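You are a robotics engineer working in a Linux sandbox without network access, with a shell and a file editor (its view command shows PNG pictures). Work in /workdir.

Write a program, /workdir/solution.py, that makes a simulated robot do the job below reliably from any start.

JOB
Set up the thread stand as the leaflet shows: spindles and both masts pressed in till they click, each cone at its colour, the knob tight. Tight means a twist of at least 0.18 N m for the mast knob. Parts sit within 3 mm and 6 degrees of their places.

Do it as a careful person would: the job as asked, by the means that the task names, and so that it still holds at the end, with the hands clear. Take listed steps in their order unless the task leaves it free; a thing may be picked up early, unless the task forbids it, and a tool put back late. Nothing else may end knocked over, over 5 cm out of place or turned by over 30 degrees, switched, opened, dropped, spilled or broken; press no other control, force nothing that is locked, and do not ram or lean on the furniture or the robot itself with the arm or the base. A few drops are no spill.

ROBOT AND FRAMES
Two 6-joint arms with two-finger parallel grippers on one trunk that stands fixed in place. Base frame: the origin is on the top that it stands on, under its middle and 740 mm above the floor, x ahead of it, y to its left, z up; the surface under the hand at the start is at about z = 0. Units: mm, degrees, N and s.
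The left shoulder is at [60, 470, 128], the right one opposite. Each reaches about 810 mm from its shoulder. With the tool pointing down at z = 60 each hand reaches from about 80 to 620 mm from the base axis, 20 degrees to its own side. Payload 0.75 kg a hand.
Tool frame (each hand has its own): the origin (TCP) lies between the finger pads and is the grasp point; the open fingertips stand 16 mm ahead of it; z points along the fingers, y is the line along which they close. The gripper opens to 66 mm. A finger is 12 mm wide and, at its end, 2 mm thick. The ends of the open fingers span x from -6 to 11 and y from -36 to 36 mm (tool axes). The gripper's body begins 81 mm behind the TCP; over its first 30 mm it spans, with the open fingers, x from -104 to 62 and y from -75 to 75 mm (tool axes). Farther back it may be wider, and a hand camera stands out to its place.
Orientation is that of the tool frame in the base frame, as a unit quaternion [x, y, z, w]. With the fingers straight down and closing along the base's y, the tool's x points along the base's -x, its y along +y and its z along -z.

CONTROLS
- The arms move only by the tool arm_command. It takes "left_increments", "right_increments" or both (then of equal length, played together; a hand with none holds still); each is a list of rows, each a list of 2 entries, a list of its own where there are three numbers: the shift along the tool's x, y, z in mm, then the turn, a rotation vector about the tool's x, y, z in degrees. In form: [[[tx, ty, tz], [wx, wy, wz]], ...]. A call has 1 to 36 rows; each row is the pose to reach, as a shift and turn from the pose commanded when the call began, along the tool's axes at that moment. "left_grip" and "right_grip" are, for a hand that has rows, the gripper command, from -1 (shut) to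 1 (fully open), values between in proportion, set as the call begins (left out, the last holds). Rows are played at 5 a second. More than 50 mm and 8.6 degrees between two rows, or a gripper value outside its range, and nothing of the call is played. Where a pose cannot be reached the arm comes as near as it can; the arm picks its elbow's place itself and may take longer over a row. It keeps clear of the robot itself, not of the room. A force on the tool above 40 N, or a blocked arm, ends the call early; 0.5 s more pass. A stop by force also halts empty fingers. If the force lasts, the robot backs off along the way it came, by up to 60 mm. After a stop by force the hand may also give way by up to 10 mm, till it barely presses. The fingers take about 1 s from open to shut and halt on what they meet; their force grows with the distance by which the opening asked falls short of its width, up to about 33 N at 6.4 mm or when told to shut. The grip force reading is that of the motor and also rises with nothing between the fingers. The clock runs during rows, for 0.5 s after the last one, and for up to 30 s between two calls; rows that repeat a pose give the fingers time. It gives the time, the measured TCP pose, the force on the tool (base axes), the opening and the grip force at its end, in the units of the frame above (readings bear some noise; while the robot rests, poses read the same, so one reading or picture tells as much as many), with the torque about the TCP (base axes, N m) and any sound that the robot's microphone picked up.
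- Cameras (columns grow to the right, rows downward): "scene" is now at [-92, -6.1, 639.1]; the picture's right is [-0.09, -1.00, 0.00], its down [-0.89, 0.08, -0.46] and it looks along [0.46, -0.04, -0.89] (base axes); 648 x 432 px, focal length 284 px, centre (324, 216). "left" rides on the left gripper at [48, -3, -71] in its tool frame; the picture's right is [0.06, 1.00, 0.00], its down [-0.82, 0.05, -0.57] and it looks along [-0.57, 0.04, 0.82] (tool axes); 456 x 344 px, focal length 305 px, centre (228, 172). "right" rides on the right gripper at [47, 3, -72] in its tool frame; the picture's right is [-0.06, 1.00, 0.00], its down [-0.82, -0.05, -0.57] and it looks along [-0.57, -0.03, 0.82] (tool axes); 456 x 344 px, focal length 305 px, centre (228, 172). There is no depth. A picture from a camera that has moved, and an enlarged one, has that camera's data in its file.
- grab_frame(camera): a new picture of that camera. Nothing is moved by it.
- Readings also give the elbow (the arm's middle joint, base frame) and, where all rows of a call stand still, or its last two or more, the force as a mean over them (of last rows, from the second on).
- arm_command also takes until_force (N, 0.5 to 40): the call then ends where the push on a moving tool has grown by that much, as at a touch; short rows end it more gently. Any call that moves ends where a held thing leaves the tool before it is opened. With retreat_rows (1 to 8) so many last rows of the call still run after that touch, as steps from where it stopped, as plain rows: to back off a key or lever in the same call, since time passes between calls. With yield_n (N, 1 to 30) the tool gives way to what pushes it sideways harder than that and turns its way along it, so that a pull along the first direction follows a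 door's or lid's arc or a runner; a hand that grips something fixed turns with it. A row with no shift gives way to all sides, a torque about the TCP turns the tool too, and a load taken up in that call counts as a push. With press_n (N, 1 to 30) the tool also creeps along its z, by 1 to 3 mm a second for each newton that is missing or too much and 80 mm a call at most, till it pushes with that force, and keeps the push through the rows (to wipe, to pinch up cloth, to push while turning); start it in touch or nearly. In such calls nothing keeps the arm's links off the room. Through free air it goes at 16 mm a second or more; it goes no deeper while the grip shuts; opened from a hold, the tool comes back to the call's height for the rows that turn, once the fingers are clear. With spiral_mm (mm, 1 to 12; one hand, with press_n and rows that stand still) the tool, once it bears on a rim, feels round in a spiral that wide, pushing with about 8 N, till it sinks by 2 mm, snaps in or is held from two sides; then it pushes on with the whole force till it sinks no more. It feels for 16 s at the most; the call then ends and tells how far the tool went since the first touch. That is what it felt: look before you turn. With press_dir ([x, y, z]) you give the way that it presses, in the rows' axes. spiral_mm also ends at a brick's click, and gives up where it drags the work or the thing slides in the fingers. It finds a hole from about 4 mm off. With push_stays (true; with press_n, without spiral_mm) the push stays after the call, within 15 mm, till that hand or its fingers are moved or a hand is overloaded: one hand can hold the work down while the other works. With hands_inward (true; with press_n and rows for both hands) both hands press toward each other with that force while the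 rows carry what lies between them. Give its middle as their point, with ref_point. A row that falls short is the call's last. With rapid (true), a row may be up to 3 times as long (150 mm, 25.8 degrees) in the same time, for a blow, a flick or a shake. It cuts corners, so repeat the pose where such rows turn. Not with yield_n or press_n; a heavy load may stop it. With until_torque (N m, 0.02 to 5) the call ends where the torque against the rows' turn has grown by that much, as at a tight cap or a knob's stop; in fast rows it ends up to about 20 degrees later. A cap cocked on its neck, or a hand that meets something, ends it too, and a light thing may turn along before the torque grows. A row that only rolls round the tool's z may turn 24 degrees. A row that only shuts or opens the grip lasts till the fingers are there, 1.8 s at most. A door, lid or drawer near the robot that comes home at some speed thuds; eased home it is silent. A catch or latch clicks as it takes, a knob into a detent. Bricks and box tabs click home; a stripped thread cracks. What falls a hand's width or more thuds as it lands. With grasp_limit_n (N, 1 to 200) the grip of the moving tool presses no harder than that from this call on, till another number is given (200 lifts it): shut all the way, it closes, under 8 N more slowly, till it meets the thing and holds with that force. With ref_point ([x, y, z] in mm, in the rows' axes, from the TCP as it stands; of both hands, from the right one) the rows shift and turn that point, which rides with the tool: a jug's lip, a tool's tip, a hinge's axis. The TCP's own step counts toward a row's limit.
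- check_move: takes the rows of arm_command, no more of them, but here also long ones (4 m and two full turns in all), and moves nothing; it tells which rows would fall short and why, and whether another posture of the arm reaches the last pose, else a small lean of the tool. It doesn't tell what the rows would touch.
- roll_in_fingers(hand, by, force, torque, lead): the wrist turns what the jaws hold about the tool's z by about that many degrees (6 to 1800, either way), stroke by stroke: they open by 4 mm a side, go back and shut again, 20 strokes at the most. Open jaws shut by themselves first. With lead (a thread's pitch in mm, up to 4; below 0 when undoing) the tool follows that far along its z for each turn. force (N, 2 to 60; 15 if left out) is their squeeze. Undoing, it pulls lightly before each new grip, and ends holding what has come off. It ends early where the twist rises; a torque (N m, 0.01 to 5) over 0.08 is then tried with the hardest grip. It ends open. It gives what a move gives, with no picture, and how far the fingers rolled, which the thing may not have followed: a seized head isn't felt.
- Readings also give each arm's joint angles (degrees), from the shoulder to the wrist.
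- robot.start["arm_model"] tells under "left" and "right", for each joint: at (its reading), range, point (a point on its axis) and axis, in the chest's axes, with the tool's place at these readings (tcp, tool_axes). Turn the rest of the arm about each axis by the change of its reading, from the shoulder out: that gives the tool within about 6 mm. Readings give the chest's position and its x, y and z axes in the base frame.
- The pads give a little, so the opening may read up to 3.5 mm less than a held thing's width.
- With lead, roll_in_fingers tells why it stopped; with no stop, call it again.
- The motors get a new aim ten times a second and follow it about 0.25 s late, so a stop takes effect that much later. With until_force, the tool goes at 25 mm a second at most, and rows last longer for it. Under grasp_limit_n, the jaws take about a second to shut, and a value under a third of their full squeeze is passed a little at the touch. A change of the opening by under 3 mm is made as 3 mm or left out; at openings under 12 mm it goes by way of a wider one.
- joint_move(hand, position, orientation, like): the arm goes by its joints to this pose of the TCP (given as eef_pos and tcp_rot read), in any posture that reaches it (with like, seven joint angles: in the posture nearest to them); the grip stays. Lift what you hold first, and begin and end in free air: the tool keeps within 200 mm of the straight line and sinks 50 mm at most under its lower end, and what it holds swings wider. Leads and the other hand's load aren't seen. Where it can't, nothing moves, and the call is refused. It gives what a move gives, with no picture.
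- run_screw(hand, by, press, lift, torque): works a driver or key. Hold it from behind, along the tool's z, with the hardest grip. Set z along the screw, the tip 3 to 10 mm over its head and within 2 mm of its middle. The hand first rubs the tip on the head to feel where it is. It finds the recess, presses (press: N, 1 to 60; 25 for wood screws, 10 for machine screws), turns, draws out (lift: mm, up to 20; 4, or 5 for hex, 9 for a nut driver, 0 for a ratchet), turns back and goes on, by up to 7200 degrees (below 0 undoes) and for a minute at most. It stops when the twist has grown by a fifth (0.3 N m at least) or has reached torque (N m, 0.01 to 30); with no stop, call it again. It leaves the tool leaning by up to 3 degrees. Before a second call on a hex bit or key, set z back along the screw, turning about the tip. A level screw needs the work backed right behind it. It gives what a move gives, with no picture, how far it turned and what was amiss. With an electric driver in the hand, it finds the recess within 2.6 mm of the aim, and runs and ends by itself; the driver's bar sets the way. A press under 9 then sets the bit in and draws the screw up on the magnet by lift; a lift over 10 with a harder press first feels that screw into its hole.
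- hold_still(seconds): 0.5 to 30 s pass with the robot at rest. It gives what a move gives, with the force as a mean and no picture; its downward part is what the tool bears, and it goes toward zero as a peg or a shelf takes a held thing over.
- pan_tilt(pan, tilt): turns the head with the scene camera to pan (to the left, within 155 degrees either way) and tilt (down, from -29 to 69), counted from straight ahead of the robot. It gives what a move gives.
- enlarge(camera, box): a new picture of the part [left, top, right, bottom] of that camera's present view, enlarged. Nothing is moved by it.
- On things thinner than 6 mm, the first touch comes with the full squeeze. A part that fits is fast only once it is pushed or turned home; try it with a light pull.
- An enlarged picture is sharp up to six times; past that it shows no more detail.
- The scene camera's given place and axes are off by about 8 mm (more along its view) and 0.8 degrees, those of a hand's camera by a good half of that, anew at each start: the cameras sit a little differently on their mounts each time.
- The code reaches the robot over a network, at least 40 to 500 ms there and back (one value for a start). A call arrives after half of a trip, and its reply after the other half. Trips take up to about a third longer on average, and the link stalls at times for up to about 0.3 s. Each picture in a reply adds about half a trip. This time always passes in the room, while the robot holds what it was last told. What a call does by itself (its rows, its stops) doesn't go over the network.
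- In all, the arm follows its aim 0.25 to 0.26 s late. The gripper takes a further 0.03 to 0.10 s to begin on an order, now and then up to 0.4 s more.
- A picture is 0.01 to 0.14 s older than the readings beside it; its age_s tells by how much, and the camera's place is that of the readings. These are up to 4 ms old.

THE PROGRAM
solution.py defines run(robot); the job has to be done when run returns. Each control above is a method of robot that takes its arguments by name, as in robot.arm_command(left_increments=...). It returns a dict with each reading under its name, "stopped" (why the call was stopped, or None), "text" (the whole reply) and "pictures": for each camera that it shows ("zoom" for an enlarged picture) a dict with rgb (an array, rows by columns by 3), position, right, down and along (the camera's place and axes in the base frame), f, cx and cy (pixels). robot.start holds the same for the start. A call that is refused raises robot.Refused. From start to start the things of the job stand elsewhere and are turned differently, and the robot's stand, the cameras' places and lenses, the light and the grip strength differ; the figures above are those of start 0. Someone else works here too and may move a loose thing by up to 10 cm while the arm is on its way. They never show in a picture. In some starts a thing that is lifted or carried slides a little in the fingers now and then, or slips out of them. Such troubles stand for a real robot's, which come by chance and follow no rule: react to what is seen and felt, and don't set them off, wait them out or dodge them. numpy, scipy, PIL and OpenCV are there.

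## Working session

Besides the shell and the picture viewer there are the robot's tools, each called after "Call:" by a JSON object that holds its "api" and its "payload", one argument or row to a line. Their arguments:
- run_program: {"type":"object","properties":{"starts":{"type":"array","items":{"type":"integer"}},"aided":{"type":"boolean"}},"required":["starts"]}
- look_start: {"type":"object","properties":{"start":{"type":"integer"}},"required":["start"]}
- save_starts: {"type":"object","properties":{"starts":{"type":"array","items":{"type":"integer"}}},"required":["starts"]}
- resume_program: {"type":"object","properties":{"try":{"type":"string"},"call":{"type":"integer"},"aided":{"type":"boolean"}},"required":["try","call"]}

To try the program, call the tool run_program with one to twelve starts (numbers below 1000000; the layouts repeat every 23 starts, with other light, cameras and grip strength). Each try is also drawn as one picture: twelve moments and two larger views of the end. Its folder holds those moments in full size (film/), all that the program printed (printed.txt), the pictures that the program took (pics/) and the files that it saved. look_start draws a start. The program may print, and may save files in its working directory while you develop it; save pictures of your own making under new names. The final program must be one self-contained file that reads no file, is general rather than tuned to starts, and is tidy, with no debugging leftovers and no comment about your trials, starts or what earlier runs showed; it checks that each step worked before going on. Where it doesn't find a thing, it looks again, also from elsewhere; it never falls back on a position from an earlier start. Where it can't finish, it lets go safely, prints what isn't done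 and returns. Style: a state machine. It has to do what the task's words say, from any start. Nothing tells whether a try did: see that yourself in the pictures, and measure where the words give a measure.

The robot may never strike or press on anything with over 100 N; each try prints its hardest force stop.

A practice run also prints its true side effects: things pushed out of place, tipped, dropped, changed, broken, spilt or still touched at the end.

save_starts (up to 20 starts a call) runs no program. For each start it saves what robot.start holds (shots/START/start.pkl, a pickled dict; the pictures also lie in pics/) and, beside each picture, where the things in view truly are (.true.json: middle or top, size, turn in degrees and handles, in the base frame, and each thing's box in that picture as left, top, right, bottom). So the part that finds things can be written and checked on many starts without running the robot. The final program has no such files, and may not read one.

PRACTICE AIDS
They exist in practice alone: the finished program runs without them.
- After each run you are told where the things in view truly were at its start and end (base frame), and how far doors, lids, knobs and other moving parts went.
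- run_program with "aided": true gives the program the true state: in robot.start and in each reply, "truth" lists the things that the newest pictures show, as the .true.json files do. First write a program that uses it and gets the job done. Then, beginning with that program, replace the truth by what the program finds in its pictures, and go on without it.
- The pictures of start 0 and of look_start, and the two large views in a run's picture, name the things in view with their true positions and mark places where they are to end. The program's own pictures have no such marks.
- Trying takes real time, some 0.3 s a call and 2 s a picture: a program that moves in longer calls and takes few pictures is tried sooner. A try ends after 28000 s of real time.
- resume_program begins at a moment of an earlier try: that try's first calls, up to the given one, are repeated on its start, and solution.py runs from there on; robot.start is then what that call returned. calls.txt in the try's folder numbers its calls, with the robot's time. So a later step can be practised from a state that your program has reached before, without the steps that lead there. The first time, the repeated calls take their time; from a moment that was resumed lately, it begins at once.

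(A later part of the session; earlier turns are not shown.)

```bash
cd /workdir && ls && wc -l src/*.py
```

```text
build.py
cal.pkl
cal2.pkl
dm.py
ed.py
exp
geo.py
mk_set.py
mont.py
mounts.pkl
off.py
ov.py
pics
pnp.pkl
pnp2.pkl
runs
sets
shots
sl.py
solution.py
src
src_bak7
src_bak8
start0
t1.py
t2.py
t_base.py
t_cal.py
t_cal2.py
t_chk.py
t_chk2.py
t_chk3.py
t_chk4.py
t_chk5.py
t_chk6.py
t_col.py
t_cone.py
t_edge.py
t_fin.py
t_free.py
t_fric.py
t_geo.py
t_geo2.py
t_grip.py
t_held.py
t_hit.py
t_kin.py
t_list.py
t_near.py
t_ov.py
t_plan.py
t_res.py
t_route.py
t_sight.py
t_sim.py
t_sur.py
t_top.py
t_tr.py
t_tr2.py
t_tr3.py
t_tr4.py
t_tr5.py
t_tr6.py
t_wall.py
t_why.py
t_wr.py
t_z.py
tl.py
view
worlds.pkl
   192 src/a_core.py
   273 src/b_fit.py
   191 src/c_shapes.py
    81 src/d_rig.py
   218 src/e_arm.py
   250 src/f_world.py
   493 src/g_plan.py
   429 src/h_job.py
    37 src/i_dev.py
    15 src/kin0.py
    77 src/v0.py
    39 src/xlib.py
  2295 total
```

```bash
cd /workdir && cat src/a_core.py src/b_fit.py
```

```text
"""Sets up the overlock thread stand as its leaflet shows.

The program finds the parts with the scene camera, calibrates both arms on the stand's
base, slides the base to where the arms can work on it, and fits the parts in the
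leaflet's order. Lengths are in mm and angles in radians; poses are 4 x 4 matrices.
"""
import functools
import itertools
from dataclasses import dataclass

import cv2
import numpy as np
from scipy.spatial.transform import Rotation

DEG = np.pi / 180
UP = np.array([0.0, 0.0, 1.0])
HANDS = ("left", "right")
np.set_printoptions(precision=2, suppress=True, linewidth=170)  #DEV
LOG = open("log.txt", "w") if __name__ != "offline" else None  #DEV
def log(*a): print(*a, file=LOG, flush=True)  #DEV


class Setback(Exception):
    """A step did not work; the state machine looks again and has another go."""


# ---------------------------------------------------------------- geometry

def turn(rotvec):
    return cv2.Rodrigues(np.array(rotvec, float))[0]


def rotvec(R):
    return Rotation.from_matrix(R[:3, :3]).as_rotvec()


def rot_z(a):
    c, s = np.cos(a), np.sin(a)
    return np.array([[c, -s, 0], [s, c, 0], [0, 0, 1]])


def rot_y(a):
    c, s = np.cos(a), np.sin(a)
    return np.array([[c, 0, s], [0, 1, 0], [-s, 0, c]])


def pose(p=(0, 0, 0), R=np.eye(3)):
    T = np.eye(4)
    T[:3, :3], T[:3, 3] = R, p
    return T


def flat(x, y, yaw=0.0, z=0.0):
    return pose((x, y, z), rot_z(yaw))


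def inv(T):
    return pose(-T[:3, :3].T @ T[:3, 3], T[:3, :3].T)


def apply(T, points):
    return np.asarray(points, float) @ T[:3, :3].T + T[:3, 3]


def shifted(T, by):
    return pose(by) @ T


def nudge(x):
    """The pose of a shift x[:3] and a rotation vector x[3:]."""
    return pose(x[:3], turn(x[3:]))


def twist(T):
    return np.r_[T[:3, 3], rotvec(T)]


def yaw_of(T):
    return np.arctan2(T[1, 0], T[0, 0])


def lean_of(T):
    return np.arccos(np.clip(T[2, 2], -1, 1))


def wrap(a, period=2 * np.pi):
    return (a + period / 2) % period - period / 2


def norm(v):
    return np.linalg.norm(v, axis=-1)


def gap(A, B):
    """Distance between two poses, seen from above."""
    return norm(A[:2, 3] - B[:2, 3])


def effort(A, B):
    """The length of a move, with a degree of turn counted as 4 mm."""
    cosine = np.clip((np.sum(A[:3, :3] * B[:3, :3]) - 1) / 2, -1, 1)
    return max(norm(A[:3, 3] - B[:3, 3]), 4 * np.arccos(cosine) / DEG)


def between(A, B, shares):
    turned = rotvec(inv(A) @ B)
    return [pose(A[:3, 3] + s * (B[:3, 3] - A[:3, 3]), A[:3, :3] @ turn(s * turned)) for s in shares]


def straight(A, B, step):
    """Poses on the straight way from A to B, slowing down at both ends."""
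    n = int(1.5 * effort(A, B) / step) + 1
    return between(A, B, (1 - np.cos(np.pi * np.arange(1, n + 1) / n)) / 2)


def tool_down(p, heading, tilt=0.0):
    """The tool at p, its camera looking along heading, its fingers tilted that way."""
    return pose(p, rot_z(heading) @ rot_y(np.pi - tilt))


def heading_of(T):
    return np.arctan2(-T[0, 1], T[1, 1])


# ---------------------------------------------------------------- arm kinematics

SHOULDER = {"left": np.array([60.0, 470.0, 128.0]), "right": np.array([60.0, -470.0, 128.0])}
UPPER_ARM = np.array([59.55, 0.0, 300.0])
FOREARM, HAND = 300.0, 199.73
JOINT_LOW = np.array([-150, -70, 24, -120, 12, -163]) * DEG
JOINT_HIGH = np.array([150, 66, 168, 120, 120, 163]) * DEG


def links(hand, q):
    """Where the upper arm's corner, the elbow and the wrist are, and the tool's pose."""
    R = rot_z(q[0]) @ rot_y(q[1])
    corner = SHOULDER[hand] + R[:, 2] * UPPER_ARM[2]
    elbow = SHOULDER[hand] + R @ UPPER_ARM
    R = R @ rot_y(q[2])
    wrist = elbow + R[:, 2] * FOREARM
    R = R @ rot_z(q[3]) @ rot_y(q[4]) @ rot_z(q[5])
    return corner, elbow, wrist, pose(wrist + R[:, 2] * HAND, R)


def forward(hand, q):
    return links(hand, q)[3]


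def difference(T, S):
    """The shift and the turn from S to T, in the base's axes."""
    return np.r_[(T - S)[:3, 3], rotvec(T @ inv(S))]


def jacobian(hand, q):
    return np.transpose([difference(forward(hand, q + dq), forward(hand, q)) for dq in 1e-5 * np.eye(6)]) / 1e-5


def inverse(hand, T):
    """Joint angles for a tool pose, elbow up; None beyond the arm's reach."""
    w = T[:3, 3] - T[:3, 2] * HAND - SHOULDER[hand]
    upper, d = norm(UPPER_ARM), norm(w)
    if not 20 < d < upper + FOREARM:
        return None
    bend = np.arctan2(UPPER_ARM[0], UPPER_ARM[2])
    waist = np.arctan2(w[1], w[0])
    shoulder = (np.arctan2(norm(w[:2]), w[2]) - bend
                - np.arccos((upper ** 2 + d ** 2 - FOREARM ** 2) / (2 * upper * d)))
    elbow = np.pi + bend - np.arccos((upper ** 2 + FOREARM ** 2 - d ** 2) / (2 * upper * FOREARM))
    M = (rot_z(waist) @ rot_y(shoulder + elbow)).T @ T[:3, :3]
    return np.array([waist, shoulder, elbow, np.arctan2(M[1, 2], M[0, 2]),
                     np.arccos(np.clip(M[2, 2], -1, 1)), np.arctan2(M[2, 1], -M[2, 0])])


def joint_room(q):
    """How far each joint is from the ends of its range, and the arm from folding onto itself."""
    folded = 0.22 * q[1] + q[2] + 0.3 * q[4] * np.cos(q[3])
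    return np.r_[np.minimum(q - JOINT_LOW, JOINT_HIGH - q), 167 * DEG - folded]


def joint_margin(q):
    return -np.pi if q is None else joint_room(q).min()


def joint_friction(hand, q):
    """How far each joint sags under its aim, and how far it trails it when it moves."""
    _, elbow, wrist, T = links(hand, q)
    out = rot_z(q[0])[:, 0]
    reach = [(p - SHOULDER[hand]) @ out for p in (elbow, wrist, T[:3, 3])]
    load = np.dot(reach, [0.0091, 0.0084, 0.0029])
    sag = np.array([0, -0.1 - 0.174 * load, -0.33, 0, -0.4 * (reach[2] - reach[1]) / 300, 0])
    trail = np.array([0.09, 0.55 + 0.082 * abs(load), 0.42, 0.11, 0.21, 0.15])
    return sag * DEG, trail * DEG


# ---------------------------------------------------------------- fitting outlines to pictures

# What tells a thing's side of an edge from the other side, as weights on log R, G, B.
BRIGHT = np.ones(3) / 3
DARK = -BRIGHT
GREY = np.array([0.55, -1.95, 1.4])     # against the table's green and the rack's wood, lit or in shadow
BLACK = GREY + 0.4 * DARK
RED = np.array([0.7, -0.7, 0.0])
ANY = np.zeros(3)

# Log red and log blue over green, less those of the table.
TABLE_CHROMA = np.float32([-0.24, -0.12])
COLOURS = {"table": (0, 0), "white": (0.2, 0.08), "black": (0.2, 0.08), "wood": (0.5, -0.2), "red": (1.0, 0.1),
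           "orange": (0.8, -0.36), "teal": (-0.5, 0.17), "purple": (0.53, 0.7), "yellow": (0.3, -0.8)}
NEAREST_COLOUR = np.argmin([norm(np.dstack(np.mgrid[-64:64, -64:64]) / 50 - c) for c in COLOURS.values()], 0)


class View:
    """A picture, with the pose that its camera reported and the pose that it really had.

    cover holds for each pixel the height below which something else hides what is there.
    """

    def __init__(self, picture, camera):
        self.camera, self.rgb, self.f = camera, picture["rgb"], picture["f"]
        u, _, vt = np.linalg.svd(np.array([picture[k] for k in ("right", "down", "along")]).T)
        self.reported = self.pose = pose(picture["position"], u @ vt)
        self.centre = np.array([picture["cx"], picture["cy"]])
        self.size = np.array(self.rgb.shape[1::-1])
        self.cover = np.full(self.rgb.shape[:2], -np.inf, "f4")
        self.blurred = {}

    def soft(self, sigma):
        if sigma not in self.blurred:
            self.blurred[sigma] = np.log(cv2.GaussianBlur(self.rgb.astype("f4"), (0, 0), sigma) + 30)
        return self.blurred[sigma]

    def pixels(self, in_camera):
        return in_camera[..., :2] / np.maximum(in_camera[..., 2:], 1) * self.f + self.centre

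    def project(self, points):
        return self.pixels(apply(inv(self.pose), points))

    def rays(self, uv):
        xy = (np.asarray(uv, float) - self.centre) / self.f
        return np.concatenate([xy, np.ones_like(xy[..., :1])], -1) @ self.pose[:3, :3].T

    def on_plane(self, uv, z):
        """The points at height z that these pixels show."""
        rays = self.rays(uv)
        return self.pose[:3, 3] + rays * (z - self.pose[2, 3]) / np.minimum(rays[..., 2:], -1e-3)

    def at(self, image, uv):
        i = np.clip(uv, 0, self.size - 1).astype(int)
        return image[i[..., 1], i[..., 0]]

    def sees(self, uv, z):
        return ((uv > 3) & (uv < self.size - 3)).all(-1) & (z > self.at(self.cover, uv))

    def hide(self, points, top=np.inf, margin=2.5):
        """Covers what lies behind a convex body with these corners, up to the height top."""
        c = apply(inv(self.pose), points)
        c = c[c[:, 2] > 15]
        if len(c) > 2:
            hull, mask = cv2.convexHull(self.pixels(c).astype("i4")), np.zeros(self.cover.shape, "u1")
            cv2.fillConvexPoly(mask, hull, 1)
            cv2.polylines(mask, [hull], True, 1, int(2 * margin * self.f / np.median(c[:, 2])) + 2)
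            v, u = np.nonzero(mask)
            rays, middle = self.rays(np.c_[u, v]), points[:, :2].mean(0)
            away = max(norm(middle - self.pose[:2, 3]) - norm(points[:, :2] - middle).max(), 0)
            met = self.pose[2, 3] + away * rays[:, 2] / (norm(rays[:, :2]) + 1e-9)
            self.cover[v, u] = np.maximum(self.cover[v, u], np.minimum(met, top))

    def sample(self, uv, sigma):
        return sample(self.soft(sigma), uv)

    def colours(self):
        """For each pixel, its place in COLOURS, judged against the table's green."""
        light = np.log(cv2.GaussianBlur(self.rgb.astype("f4"), (0, 0), 1.2) + 10)
        chroma = light[..., ::2] - light[..., 1:2]
        green = (chroma.mean(-1) < -0.12) & (np.abs(chroma[..., 0] - chroma[..., 1]) < 0.3)
        chroma -= np.median(chroma[green], 0) if green.sum() > 500 else TABLE_CHROMA
        steps = np.clip(chroma * 50 + 64.5, 0, 127).astype("u1")
        colours = NEAREST_COLOUR[steps[..., 0], steps[..., 1]]
        table, level = (colours == 0).astype("f4"), light.mean(-1)
        near = [cv2.blur(cv2.blur(a, (121, 121)), (121, 121)) for a in (level * table, table)]
        around = (near[0] + 0.01 * np.median(level)) / (near[1] + 0.01)
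        colours[(colours == 1) & (level < around - 0.25)] = 2
        colours[(colours == 0) & (level < around - 0.55)] = 2
        return colours

    def shows(self, colour, points):
        """Which of these points are in view, and which of those have this colour."""
        c = apply(inv(self.pose), points)
        uv = self.pixels(c)
        seen = self.sees(uv, np.asarray(points)[..., 2]) & (c[..., 2] > 20)
        return seen, seen & (self.at(self.colours, uv) == list(COLOURS).index(colour))


def sample(image, uv):
    points = (uv - 0.5).astype("f4").reshape(-1, 2)
    padded = np.pad(points, ((0, -len(points) % 256), (0, 0))).reshape(-1, 256, 2)
    values = cv2.remap(image, padded, None, cv2.INTER_LINEAR, borderMode=cv2.BORDER_REPLICATE)
    return values.reshape((-1,) + image.shape[2:])[:len(points)].reshape(uv.shape[:-1] + image.shape[2:])


class Outline:
    """Points on the edges of a thing that can be seen from eye, in the thing's frame."""

    def __init__(self, eye):
        self.eye, self.rows = eye, []

    def add(self, points, along, outward, contrast, shown=True):
        rows = np.hstack(np.broadcast_arrays(points, along, outward, contrast))
        self.rows.append(rows[np.broadcast_to(shown, len(rows))])

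    def line(self, a, b, outward, contrast, n):
        a, b = np.array(a, float), np.array(b, float)
        steps = (np.arange(n)[:, None] + 0.7) / (n + 0.4)
        self.add(a + (b - a) * steps, (b - a) / norm(b - a), outward, contrast)

    def ring(self, centre, radius, contrast, n, facing=(-2, 2)):
        """A level circle, as far as its cosine towards the eye lies within facing."""
        a = np.arange(n) * 2 * np.pi / n
        out = np.c_[np.cos(a), np.sin(a), np.zeros(n)]
        points = np.add(centre, radius * out)
        cosine = ((self.eye - points) * out).sum(1) / norm(self.eye - points)
        self.add(points, np.cross(UP, out), out, contrast, (cosine > facing[0]) & (cosine < facing[1]))

    def flanks(self, r0, z0, r1, z1, contrast, n):
        """The two silhouette lines of a cone round the z axis."""
        cosine = (r0 + (r1 - r0) / (z1 - z0) * (self.eye[2] - z0)) / (norm(self.eye[:2]) + 1e-9)
        if abs(cosine) < 0.95:
            for side in (-1, 1):
                out = rot_z(np.arctan2(self.eye[1], self.eye[0]) + side * np.arccos(cosine))[:, 0]
                self.line(out * r0 + UP * z0, out * r1 + UP * z1, out, contrast, n)

    def rectangle(self, centre, half, contrast, spacing, near=True, far=True):
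        """A level rectangle; near and far choose the sides that face the eye or face away."""
        for axis, side in itertools.product((0, 1), (-1, 1)):
            out, along = np.eye(3)[axis] * side, np.eye(3)[1 - axis] * half[1 - axis]
            middle = np.add(centre, out * half[axis])
            if near if (self.eye - middle) @ out > 0 else far:
                n = max(3, round(2 * half[1 - axis] / spacing))
                self.line(middle - along, middle + along, out, contrast, n)

    def post(self, half, z0, z1, contrast, n):
        """The two silhouette edges of an upright square bar."""
        for sx, sy in itertools.product((-1, 1), (-1, 1)):
            if (self.eye[0] * sx > half) != (self.eye[1] * sy > half):
                out = np.array([sx, sy, 0.0])
                self.line(out * half + UP * z0, out * half + UP * z1, out, contrast, n)


def outline_in(view, shape, T):
    """A shape's edge points at pose T that the view shows: points, pixels, normals, contrasts."""
    M = inv(view.pose) @ T
    outline = Outline(inv(M)[:3, 3])
    shape(outline)
    points, along, out, contrast = np.split(np.vstack(outline.rows), 4, axis=1)
    in_camera = apply(M, points)
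    uv = view.pixels(in_camera)
    normal = (view.pixels(apply(M, points + 0.1 * along)) - uv)[:, ::-1] * [1, -1]
    normal /= norm(normal)[:, None] + 1e-9
    normal *= np.where(((view.pixels(apply(M, points + 0.1 * out)) - uv) * normal).sum(1) < 0, -1, 1)[:, None]
    shown = view.sees(uv, apply(T, points)[:, 2]) & (in_camera[:, 2] > 20)
    return points[shown], uv[shown], normal[shown], contrast[shown]


def edge_strength(step, contrast):
    return np.where(contrast.any(-1), (step * contrast).sum(-1), 0.58 * norm(step))


def nearest_edges(view, uv, normal, contrast, reach):
    """How far along each normal the best edge lies, in pixels, and how strong it is."""
    step = 1.0 if reach <= 6 else 2.0 if reach <= 16 else 3.0
    t = np.arange(-np.ceil(reach / step) - 2, np.ceil(reach / step) + 3) * step
    across = (normal[:, ::-1] * [1, -1])[:, None, None] * (np.array([-1.5, 0, 1.5]) * step)[:, None]
    profile = view.sample(uv[:, None, None] + normal[:, None, None] * t[:, None, None] + across, 0.7 * step).mean(2)
    s = edge_strength(profile[:, :-2] - profile[:, 2:], contrast[:, None])
    middle, t = s[:, 1:-1], t[2:-2]
    peak = (middle >= s[:, :-2]) & (middle > s[:, 2:]) & (middle > 0)
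    i = np.arange(len(uv))
    j = np.argmax(np.where(peak, np.sqrt(np.abs(middle)) * np.exp(-0.5 * (t / reach) ** 2), -1), 1)
    a, b, c = s[i, j], s[i, j + 1], s[i, j + 2]
    offset = t[j] + step * np.clip(0.5 * (a - c) / np.minimum(a - 2 * b + c, -1e-9), -0.5, 0.5)
    return offset, np.where(peak[i, j], b, 0)


class Fit:
    """A shape's pose fitted to the edges in some views, starting from a guess.

    quality is the share of the outline in view that was found, faint edges counting less,
    count the number of points found, and information the inverse covariance of the pose.
    """

    def __init__(self, views, shape, guess, spread, reaches=(12, 8, 5, 3, 2, 2), faint=0.03):
        self.pose, self.quality, self.count, self.information = guess, 0.0, 0, np.zeros((6, 6))
        moved = np.zeros(6)
        for reach in reaches:
            rows = np.vstack([self.measure(view, shape, reach) for view in views])
            shown = len(rows)
            rows = rows[rows[:, 7] > faint]
            if len(rows) < 6:
                self.quality, self.count = 0.0, 0
                return
            J, offset, trust = rows[:, :6] @ spread, rows[:, 6], np.minimum(rows[:, 7] / (4 * faint), 1)
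            step = np.zeros(6)
            for scale in np.maximum(reach / np.array([2, 3, 4, 5]), 0.5):
                weight = trust / (1 + ((offset - J @ step) / scale) ** 2) ** 2 / (2 * scale) ** 2
                step = np.linalg.solve(J.T @ (J * weight[:, None]) + np.eye(6), J.T @ (weight * offset) - moved)
            moved += step
            self.pose = self.pose @ nudge(spread @ step)
            found = np.abs(offset - J @ step) < 0.6 * max(reach, 2)
            self.count, self.quality = int(found.sum()), np.sqrt(trust[found]).sum() / shown
            self.information = rows[:, :6].T @ (rows[:, :6] * weight[:, None])

    def measure(self, view, shape, reach):
        points, uv, normal, contrast = outline_in(view, shape, self.pose)
        if not len(points):
            return np.zeros((0, 8))
        M = inv(view.pose) @ self.pose
        c = apply(M, points)
        g = np.c_[normal, -(normal * c[:, :2]).sum(1) / c[:, 2]] * view.f / c[:, 2:] @ M[:3, :3]
        return np.c_[g, np.cross(points, g), np.transpose(nearest_edges(view, uv, normal, contrast, reach))]


def spread(shift, rise=0.0, lean=0.0, yaw=0.0, pivot=0.0):
    """How far a pose may be off in its own axes, leaning about a point at height pivot."""
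    modes = np.diag(np.r_[np.broadcast_to(shift, 2), rise, np.broadcast_to(lean, 2), yaw].astype(float))
    modes[:3, 3:] = np.cross(UP * pivot, modes[3:, 3:].T).T
    return modes


def search(view, shape, T, spans, about=None, step=3.0, count=1, cap=0.25):
    """The poses near T at which a shape's outline meets the most edges, with their scores.

    spans tells how far it may be shifted along and turned about the axes of the frame about.
    """
    about = T if about is None else about
    outline = outline_in(view, shape, T)
    points, uv, normal, contrast = (column[::len(column) // 130 + 1] for column in outline)
    if len(uv) < 8:
        return [(T, -1.0)]
    local, to_camera = apply(inv(about) @ T, points), inv(view.pose) @ about
    travels = np.array([np.median(norm(view.pixels(apply(to_camera @ nudge(x), local)) - uv)) for x in np.diag(spans)])
    while np.prod(2 * np.round(travels / step) + 1) > 12000:
        step *= 1.15
    steps = [np.arange(-n, n + 1) / max(n, 1) for n in np.round(travels / step)]
    nudges = np.array(list(itertools.product(*steps))) * spans
    moved = local @ Rotation.from_rotvec(-nudges[:, 3:]).as_matrix() + nudges[:, None, :3]
    at, half, sigma = view.pixels(apply(to_camera, moved)), normal * step * 0.8, round(0.7 * step, 1)
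    strength = edge_strength(view.sample(at - half, sigma) - view.sample(at + half, sigma), contrast)
    scores = (np.clip(strength, -cap / 3, cap) * view.sees(at, apply(T, points)[:, 2])).mean(1) / cap
    best = []
    for _ in range(count):
        i = scores.argmax()
        best.append((about @ nudge(nudges[i]) @ inv(about) @ T, scores[i]))
        scores[np.abs(((at - at[i]) * normal).sum(-1)).mean(1) < 1.5 * step] = -1
    return best


def locate(view, shape, guess, spans, loose, about=None):
    """The best fit of a shape, tried at the guess and at the likeliest poses within spans of it."""
    starts = [guess] + [T for T, _ in search(view, shape, guess, spans, about, count=4)]
    fits = [Fit([view], shape, T, loose, reaches=(6, 4, 3, 2, 2)) for T in starts]
    expected = 0.7 * len(outline_in(view, shape, guess)[0])
    for fit in fits:
        fit.quality *= min(1, (len(outline_in(view, shape, fit.pose)[0]) + 1) / (expected + 1))
    return max(fits, key=lambda fit: fit.quality - 0.002 * effort(fit.pose, guess))
```

```bash
cd /workdir && cat src/c_shapes.py src/d_rig.py
```

```text
# ---------------------------------------------------------------- the parts

# Each part's frame lies in the middle of its underside. The base's x runs along its row of seats.
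SEATS = {"orange": -145.0, "teal": -60.0, "purple": 60.0, "yellow": 145.0}
SEAT_RADIUS, SEAT_TOP, PLATE_TOP, SOCKET_TOP = 28.0, 23.2, 11.3, 39.0
TAG_Y = -41.2


def base_shape(o):
    for x in SEATS.values():
        o.ring((x, 0, SEAT_TOP), SEAT_RADIUS, BRIGHT, 28)
        o.ring((x, 0, SEAT_TOP - 0.5), 3.64, DARK, 10, facing=(-0.2, 2))
        o.rectangle((x, TAG_Y, PLATE_TOP), (19.6, 7.1), ANY, 5)
    o.rectangle((0, -3.45, PLATE_TOP), (184.25, 48.05), BRIGHT, 9, near=False)
    o.rectangle((0, 0, SOCKET_TOP), (14.2, 14.2), BRIGHT, 6)
    o.rectangle((0, 0, SOCKET_TOP), (7.9, 7.9), DARK, 4)


def rack_shape(o):
    o.rectangle((0, 0, 25), (97, 20), RED, 5, near=False)
    o.rectangle((0, 0, 0), (97, 20), RED, 5, far=False)


def spindle_shape(o):
    o.ring((0, 0, 87), 3.5, GREY, 28)
    o.ring((0, 0, 10), 5.8, ANY, 16, facing=(0.1, 2))
    o.flanks(5.8, 14, 5.8, 78, ANY, 8)


def holder_shape(o):
    o.ring((0, 0, 32), 6.4, DARK, 16)
    o.ring((0, 0, 32), 13.2, BLACK, 24, facing=(-2, -0.4))
    o.ring((0, 0, 32), 13.2, BRIGHT, 16, facing=(-0.1, 2))
    o.ring((0, 0, 4), 23.9, BLACK, 40, facing=(-0.3, 0))
    o.ring((0, 0, 0), 23.9, BLACK, 40, facing=(0, 2))


def cone_shape(o):
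    o.ring((0, 0, 95), 12.8, BRIGHT, 28, facing=(-2, 0))
    o.ring((0, 0, 95), 8.8, DARK, 24)
    o.ring((0, 0, 86.5), 12.8, BRIGHT, 28, facing=(0.15, 2))
    o.ring((0, 0, 82.7), 21.3, ANY, 32, facing=(-2, -0.2))
    o.ring((0, 0, 7), 29.8, ANY, 32, facing=(0, 2))
    o.flanks(29.8, 8, 21.8, 78, ANY, 14)


def mast_shape(o):
    o.rectangle((0, 0, 158), (4.7, 4.7), GREY, 1.5)
    o.rectangle((0, 0, 141), (7.7, 7.7), GREY, 2, far=False)
    o.post(7.7, 5, 141, ANY, 20)
    o.rectangle((0, 0, 0), (7.7, 7.7), ANY, 3, far=False)


def extension_shape(o):
    o.ring((0, 0, 115), 3, GREY, 16, facing=(-2, 0))
    o.rectangle((0, 0, 104), (4.7, 4.7), ANY, 1.5, far=False)
    o.rectangle((0, 0, 90), (7.6, 7.6), GREY, 2, far=False)
    o.post(7.6, 45, 90, ANY, 8)
    o.rectangle((0, 0, 0), (9.2, 9.2), BLACK, 2.5, far=False)
    o.post(9.2, 0, 20, BLACK, 5)


def bar_shape(o):
    o.rectangle((0, 0, 14), (160, 11.6), BLACK, 6, near=False)
    o.rectangle((0, 0, 0), (160, 11.6), BLACK, 6, far=False)
    o.rectangle((0, 0, 13.3), (5.15, 5.15), DARK, 2.5)
    for x in SEATS.values():
        o.ring((x, 0, 14.7), 6.9, BRIGHT, 14)
        o.ring((x, 0, 14.7), 2.8, DARK, 8)


def knob_shape(o):
    o.ring((0, 0, 16), 15, RED, 32, facing=(-2, 0))
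    o.ring((0, 0, 0.7), 15, RED, 32, facing=(0.05, 2))
    o.ring((0, 0, 18), 13.06, ANY, 32)


def finger_corners(opening, side):
    """A finger's corners as the hand's camera sees them, from its outer side round its tip."""
    corners = np.array([[15.97, 15.29, -20], [9.56, 1.22, 11.76], [6.7, -1.46, 11.76],
                        [0.68, -1.5, 11.33], [-9.71, 1.12, -20]])
    return (corners + [0, opening / 2, 0]) * [1, side, 1]


def open_fingers_shape(o):
    for side in (-1, 1):
        outer, tip, front, back, inner = finger_corners(66, side)
        o.line(tip, outer, (1, 0, 1), DARK, 20)
        o.line(front, back, (0, -side, 0), DARK, 8)
        o.line(back, inner, (0, -side, 0), DARK, 20)


def block(half_x, half_y, bottom, top, x=0.0, y=0.0, radius=0.0):
    """A solid: an upright box, widened all round by radius."""
    return x, y, half_x, half_y, radius, bottom, top


def rod(radius, bottom, top, x=0.0, y=0.0):
    return block(0, 0, bottom, top, x, y, radius)


@functools.cache
def skin(solid, spacing=12.0):
    """Points all over a solid's sides."""
    x, y, half_x, half_y, radius, bottom, top = solid
    if radius:
        a = np.linspace(0, 2 * np.pi, max(8, int(7 * radius / spacing)), endpoint=False)
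        rim = radius * np.c_[np.cos(a), np.sin(a)]
    else:
        xs, ys = (np.linspace(-h, h, int(2 * h / spacing) + 2) for h in (half_x, half_y))
        rim = np.array([(u, v) for u in xs for v in ys if abs(u) == half_x or abs(v) == half_y])
    heights = np.linspace(bottom, top, int((top - bottom) / (2 * spacing)) + 2)
    return np.array([(x + u, y + v, z) for z in heights for u, v in rim])


@dataclass(eq=False)
class Kind:
    """A kind of thing: how it looks, and for a part how it is held and where it goes."""

    name: str
    shape: object
    solids: tuple
    patch: tuple = None     # the solid that shows the thing's colour
    sides: int = 0          # turns about z that leave it the same; 0 for a round thing
    grip: float = 0.0       # height of the fingers' hold on it
    width: float = 0.0      # its width there
    tilts: tuple = None     # how far the hand may be tilted on it, backward and forward
    entry: float = 0.0      # its height over the table where it meets its place on the stand
    seat: float = 0.0       # and where it is home
    drop: float = 4.0       # it may be let go this far above its seat

    def skin(self):
        return np.vstack([skin(solid) for solid in self.solids])

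    @property
    def height(self):
        return max(solid[-1] for solid in self.solids)


BASE = Kind("base", base_shape,
            (block(185, 48.5, 0, PLATE_TOP, y=-3.5), block(14.2, 14.2, 0, SOCKET_TOP),
             *[rod(SEAT_RADIUS, 0, SEAT_TOP, x) for x in SEATS.values()]),
            patch=block(185, 48.5, 11, 12, y=-3.5), sides=1)
RACK = Kind("rack", rack_shape, (block(97, 20, 0, 25),), patch=block(97, 20, 5, 24), sides=2)
SPINDLE = Kind("spindle", spindle_shape, (rod(5.8, 0, 87),),
               grip=64, width=11.6, tilts=(-20 * DEG, 20 * DEG), entry=SEAT_TOP, seat=12.7)
HOLDER = Kind("cone holder", holder_shape, (rod(24, 0, 5), rod(17.5, 5, 32)), patch=rod(17, 2, 28),
              grip=15.5, width=34, tilts=(-15 * DEG, 30 * DEG), entry=99.7, seat=SEAT_TOP, drop=20)
CONE = Kind("cone", cone_shape, (rod(30, 0, 30), rod(27.2, 30, 60), rod(23.8, 60, 83), rod(12.8, 83, 95)),
            patch=rod(23, 8, 70), grip=66, width=47, tilts=(-40 * DEG, 50 * DEG), entry=99.7, seat=26, drop=22)
MAST = Kind("lower mast", mast_shape, (block(8, 8, 0, 141), block(5, 5, 141, 158)), sides=4,
            grip=125, width=15.5, tilts=(-20 * DEG, 20 * DEG), entry=SOCKET_TOP, seat=12, drop=10)
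EXTENSION = Kind("mast extension", extension_shape,
                 (block(9.5, 9.5, 0, 24), block(7.8, 7.8, 24, 90), block(5, 5, 90, 104), rod(3, 104, 115)),
                 patch=rod(9, 2, 20), sides=4, grip=68, width=15.3, tilts=(-20 * DEG, 20 * DEG), entry=170, seat=151.5)
BAR = Kind("guide bar", bar_shape, (block(160, 11.6, 0, 14.7),), patch=block(160, 11.6, 7, 14), sides=2,
           grip=9.5, width=23.2, tilts=(-15 * DEG, 15 * DEG), entry=266.5, seat=241.5, drop=5.5)
KNOB = Kind("knob", knob_shape, (rod(15, 0, 18),), patch=rod(14, 3, 17),
            grip=12, width=29, tilts=(-30 * DEG, 30 * DEG), entry=266.5, seat=261)

# Where the spindles and the lower mast stand in their rack, along it and up.
RACK_SLOTS = [(SPINDLE, x, 15.0) for x in (-77.0, -39.0, -1.0, 37.0)] + [(MAST, 77.0, 4.0)]


# ---------------------------------------------------------------- the hand

PAD = np.array([2.5, 0.0, 9.0])     # where the fingers hold a thing, in the tool's frame
TIPS = np.array([3.0, 0.0, 16.0])   # where the shut fingers end
RAIL = block(24, 56, -120, -78)     # the fingers slide along it


def finger_points(opening, side, back=-78.0):
    """Points all over a finger, from its tip to so far behind the TCP."""
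    points = []
    for z in np.linspace(16, back, int((16 - back) / 12) + 1):
        s = (16 - z) / 94
        for x, y in itertools.product(np.linspace(-2 - 26 * s, 9.5 + 18 * s, 2 + int(4 * s)),
                                      np.linspace(-1.5 + 7 * s, 1.5 + 40 * s, 2 + int(2.9 * s))):
            points.append((x, side * (opening / 2 + y), z))
    return np.array(points)


@functools.cache
def hand_points(opening):
    """Points all over the hand: fingers, rail, wrist, camera and the housing opposite it."""
    housing = [block(41, half, -145, -85, x=-65) for half in (24, 12)]
    body = [RAIL, block(12, 56, -120, -78), *housing, rod(34, -200, -120), block(20, 14, -95, -62, x=44)]
    return np.vstack([finger_points(opening, -1), finger_points(opening, 1), *map(skin, body)])


# ---------------------------------------------------------------- calibration

class Calibration:
    """Estimates how the cameras and joints differ from their readings, and where the base is.

    Every picture of the base or of the open fingers gives that thing's pose relative to
    the camera; one least-squares problem makes all of them agree.
    """

    SCENE = slice(0, 6)
    JOINTS = {"left": slice(6, 12), "right": slice(18, 24)}
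    MOUNT = {"left": slice(12, 18), "right": slice(24, 30)}
    PRIOR = np.r_[9, 9, 12, [0.8 * DEG] * 3,
                  np.tile(np.r_[np.array([1.2, 0.5, 0.5, 3, 2, 2]) * DEG, 4, 4, 4, [0.45 * DEG] * 3], 2)]
    NOISE = np.r_[0.3, 0.3, 0.4, [0.08 * DEG] * 3]

    def __init__(self, start):
        self.x = np.zeros(len(self.PRIOR))
        self.sightings = []
        self.reported_mount = {hand: inv(read_pose(start, hand)) @ View(start["pictures"][hand], hand).reported
                               for hand in HANDS}

    def offsets(self, hand):
        return self.x[self.JOINTS[hand]]

    def mount(self, hand, x=None):
        return self.reported_mount[hand] @ nudge((self.x if x is None else x)[self.MOUNT[hand]])

    def camera(self, name, reported, x=None):
        """The true pose of a camera that reports this one."""
        x = self.x if x is None else x
        if name == "scene":
            return reported @ nudge(x[self.SCENE])
        q = inverse(name, reported @ inv(self.reported_mount[name]))
        return forward(name, q + x[self.JOINTS[name]]) @ self.mount(name, x)

    def base(self):
        return flat(*self.x[-3:])

    def base_has_moved(self, guess):
        self.x = np.r_[self.x, guess[:2, 3], yaw_of(guess)]

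    def misfit(self, x, name, reported, index, camera_in_thing, weights):
        if index is None:
            thing_in_camera = inv(self.mount(name, x))
        else:
            thing_in_camera = inv(self.camera(name, reported, x)) @ flat(*x[index:index + 3])
        return weights @ twist(camera_in_thing @ thing_in_camera)

    def add(self, view, fit, of_base=True):
        H = fit.information
        H = H - H @ np.linalg.solve(H + np.diag(self.NOISE ** -2), H)
        values, vectors = np.linalg.eigh(H)
        weights = (vectors * np.sqrt(np.maximum(values, 0))).T
        name, index = view.camera, len(self.x) - 3
        sighting = (name, view.reported, index if of_base else None, inv(fit.pose) @ view.pose, weights)
        own = np.r_[self.SCENE] if name == "scene" else np.r_[self.JOINTS[name], self.MOUNT[name]]
        columns = np.r_[own, index:index + 3]
        slopes = [self.misfit(self.x + dx, *sighting) - self.misfit(self.x, *sighting)
                  for dx in 1e-5 * np.eye(len(self.x))[columns]]
        self.sightings.append((sighting, columns, np.transpose(slopes) / 1e-5))
        self.solve()

    def solve(self):
        n = len(self.PRIOR)
        prior = np.r_[self.PRIOR, np.tile([100, 100, 1], (len(self.x) - n) // 3)] ** -2.0
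        for round_ in range(6):
            H, g = np.diag(prior), np.r_[prior[:n] * self.x[:n], np.zeros(len(self.x) - n)]
            for sighting, columns, J in self.sightings:
                r = self.misfit(self.x, *sighting)
                weight = 1 / np.sqrt(1 + r @ r / 16) if round_ else 1
                H[np.ix_(columns, columns)] += weight * J.T @ J
                g[columns] += weight * J.T @ r
            self.x = self.x - np.linalg.solve(H, g)
        self.residuals = np.array([norm(self.misfit(self.x, *s[0])) for s in self.sightings]).round(1)  #DEV


def read_pose(reading, hand):
    return pose(reading[hand + "_eef_pos"], Rotation.from_quat(reading[hand + "_tcp_rot"]).as_matrix())
```

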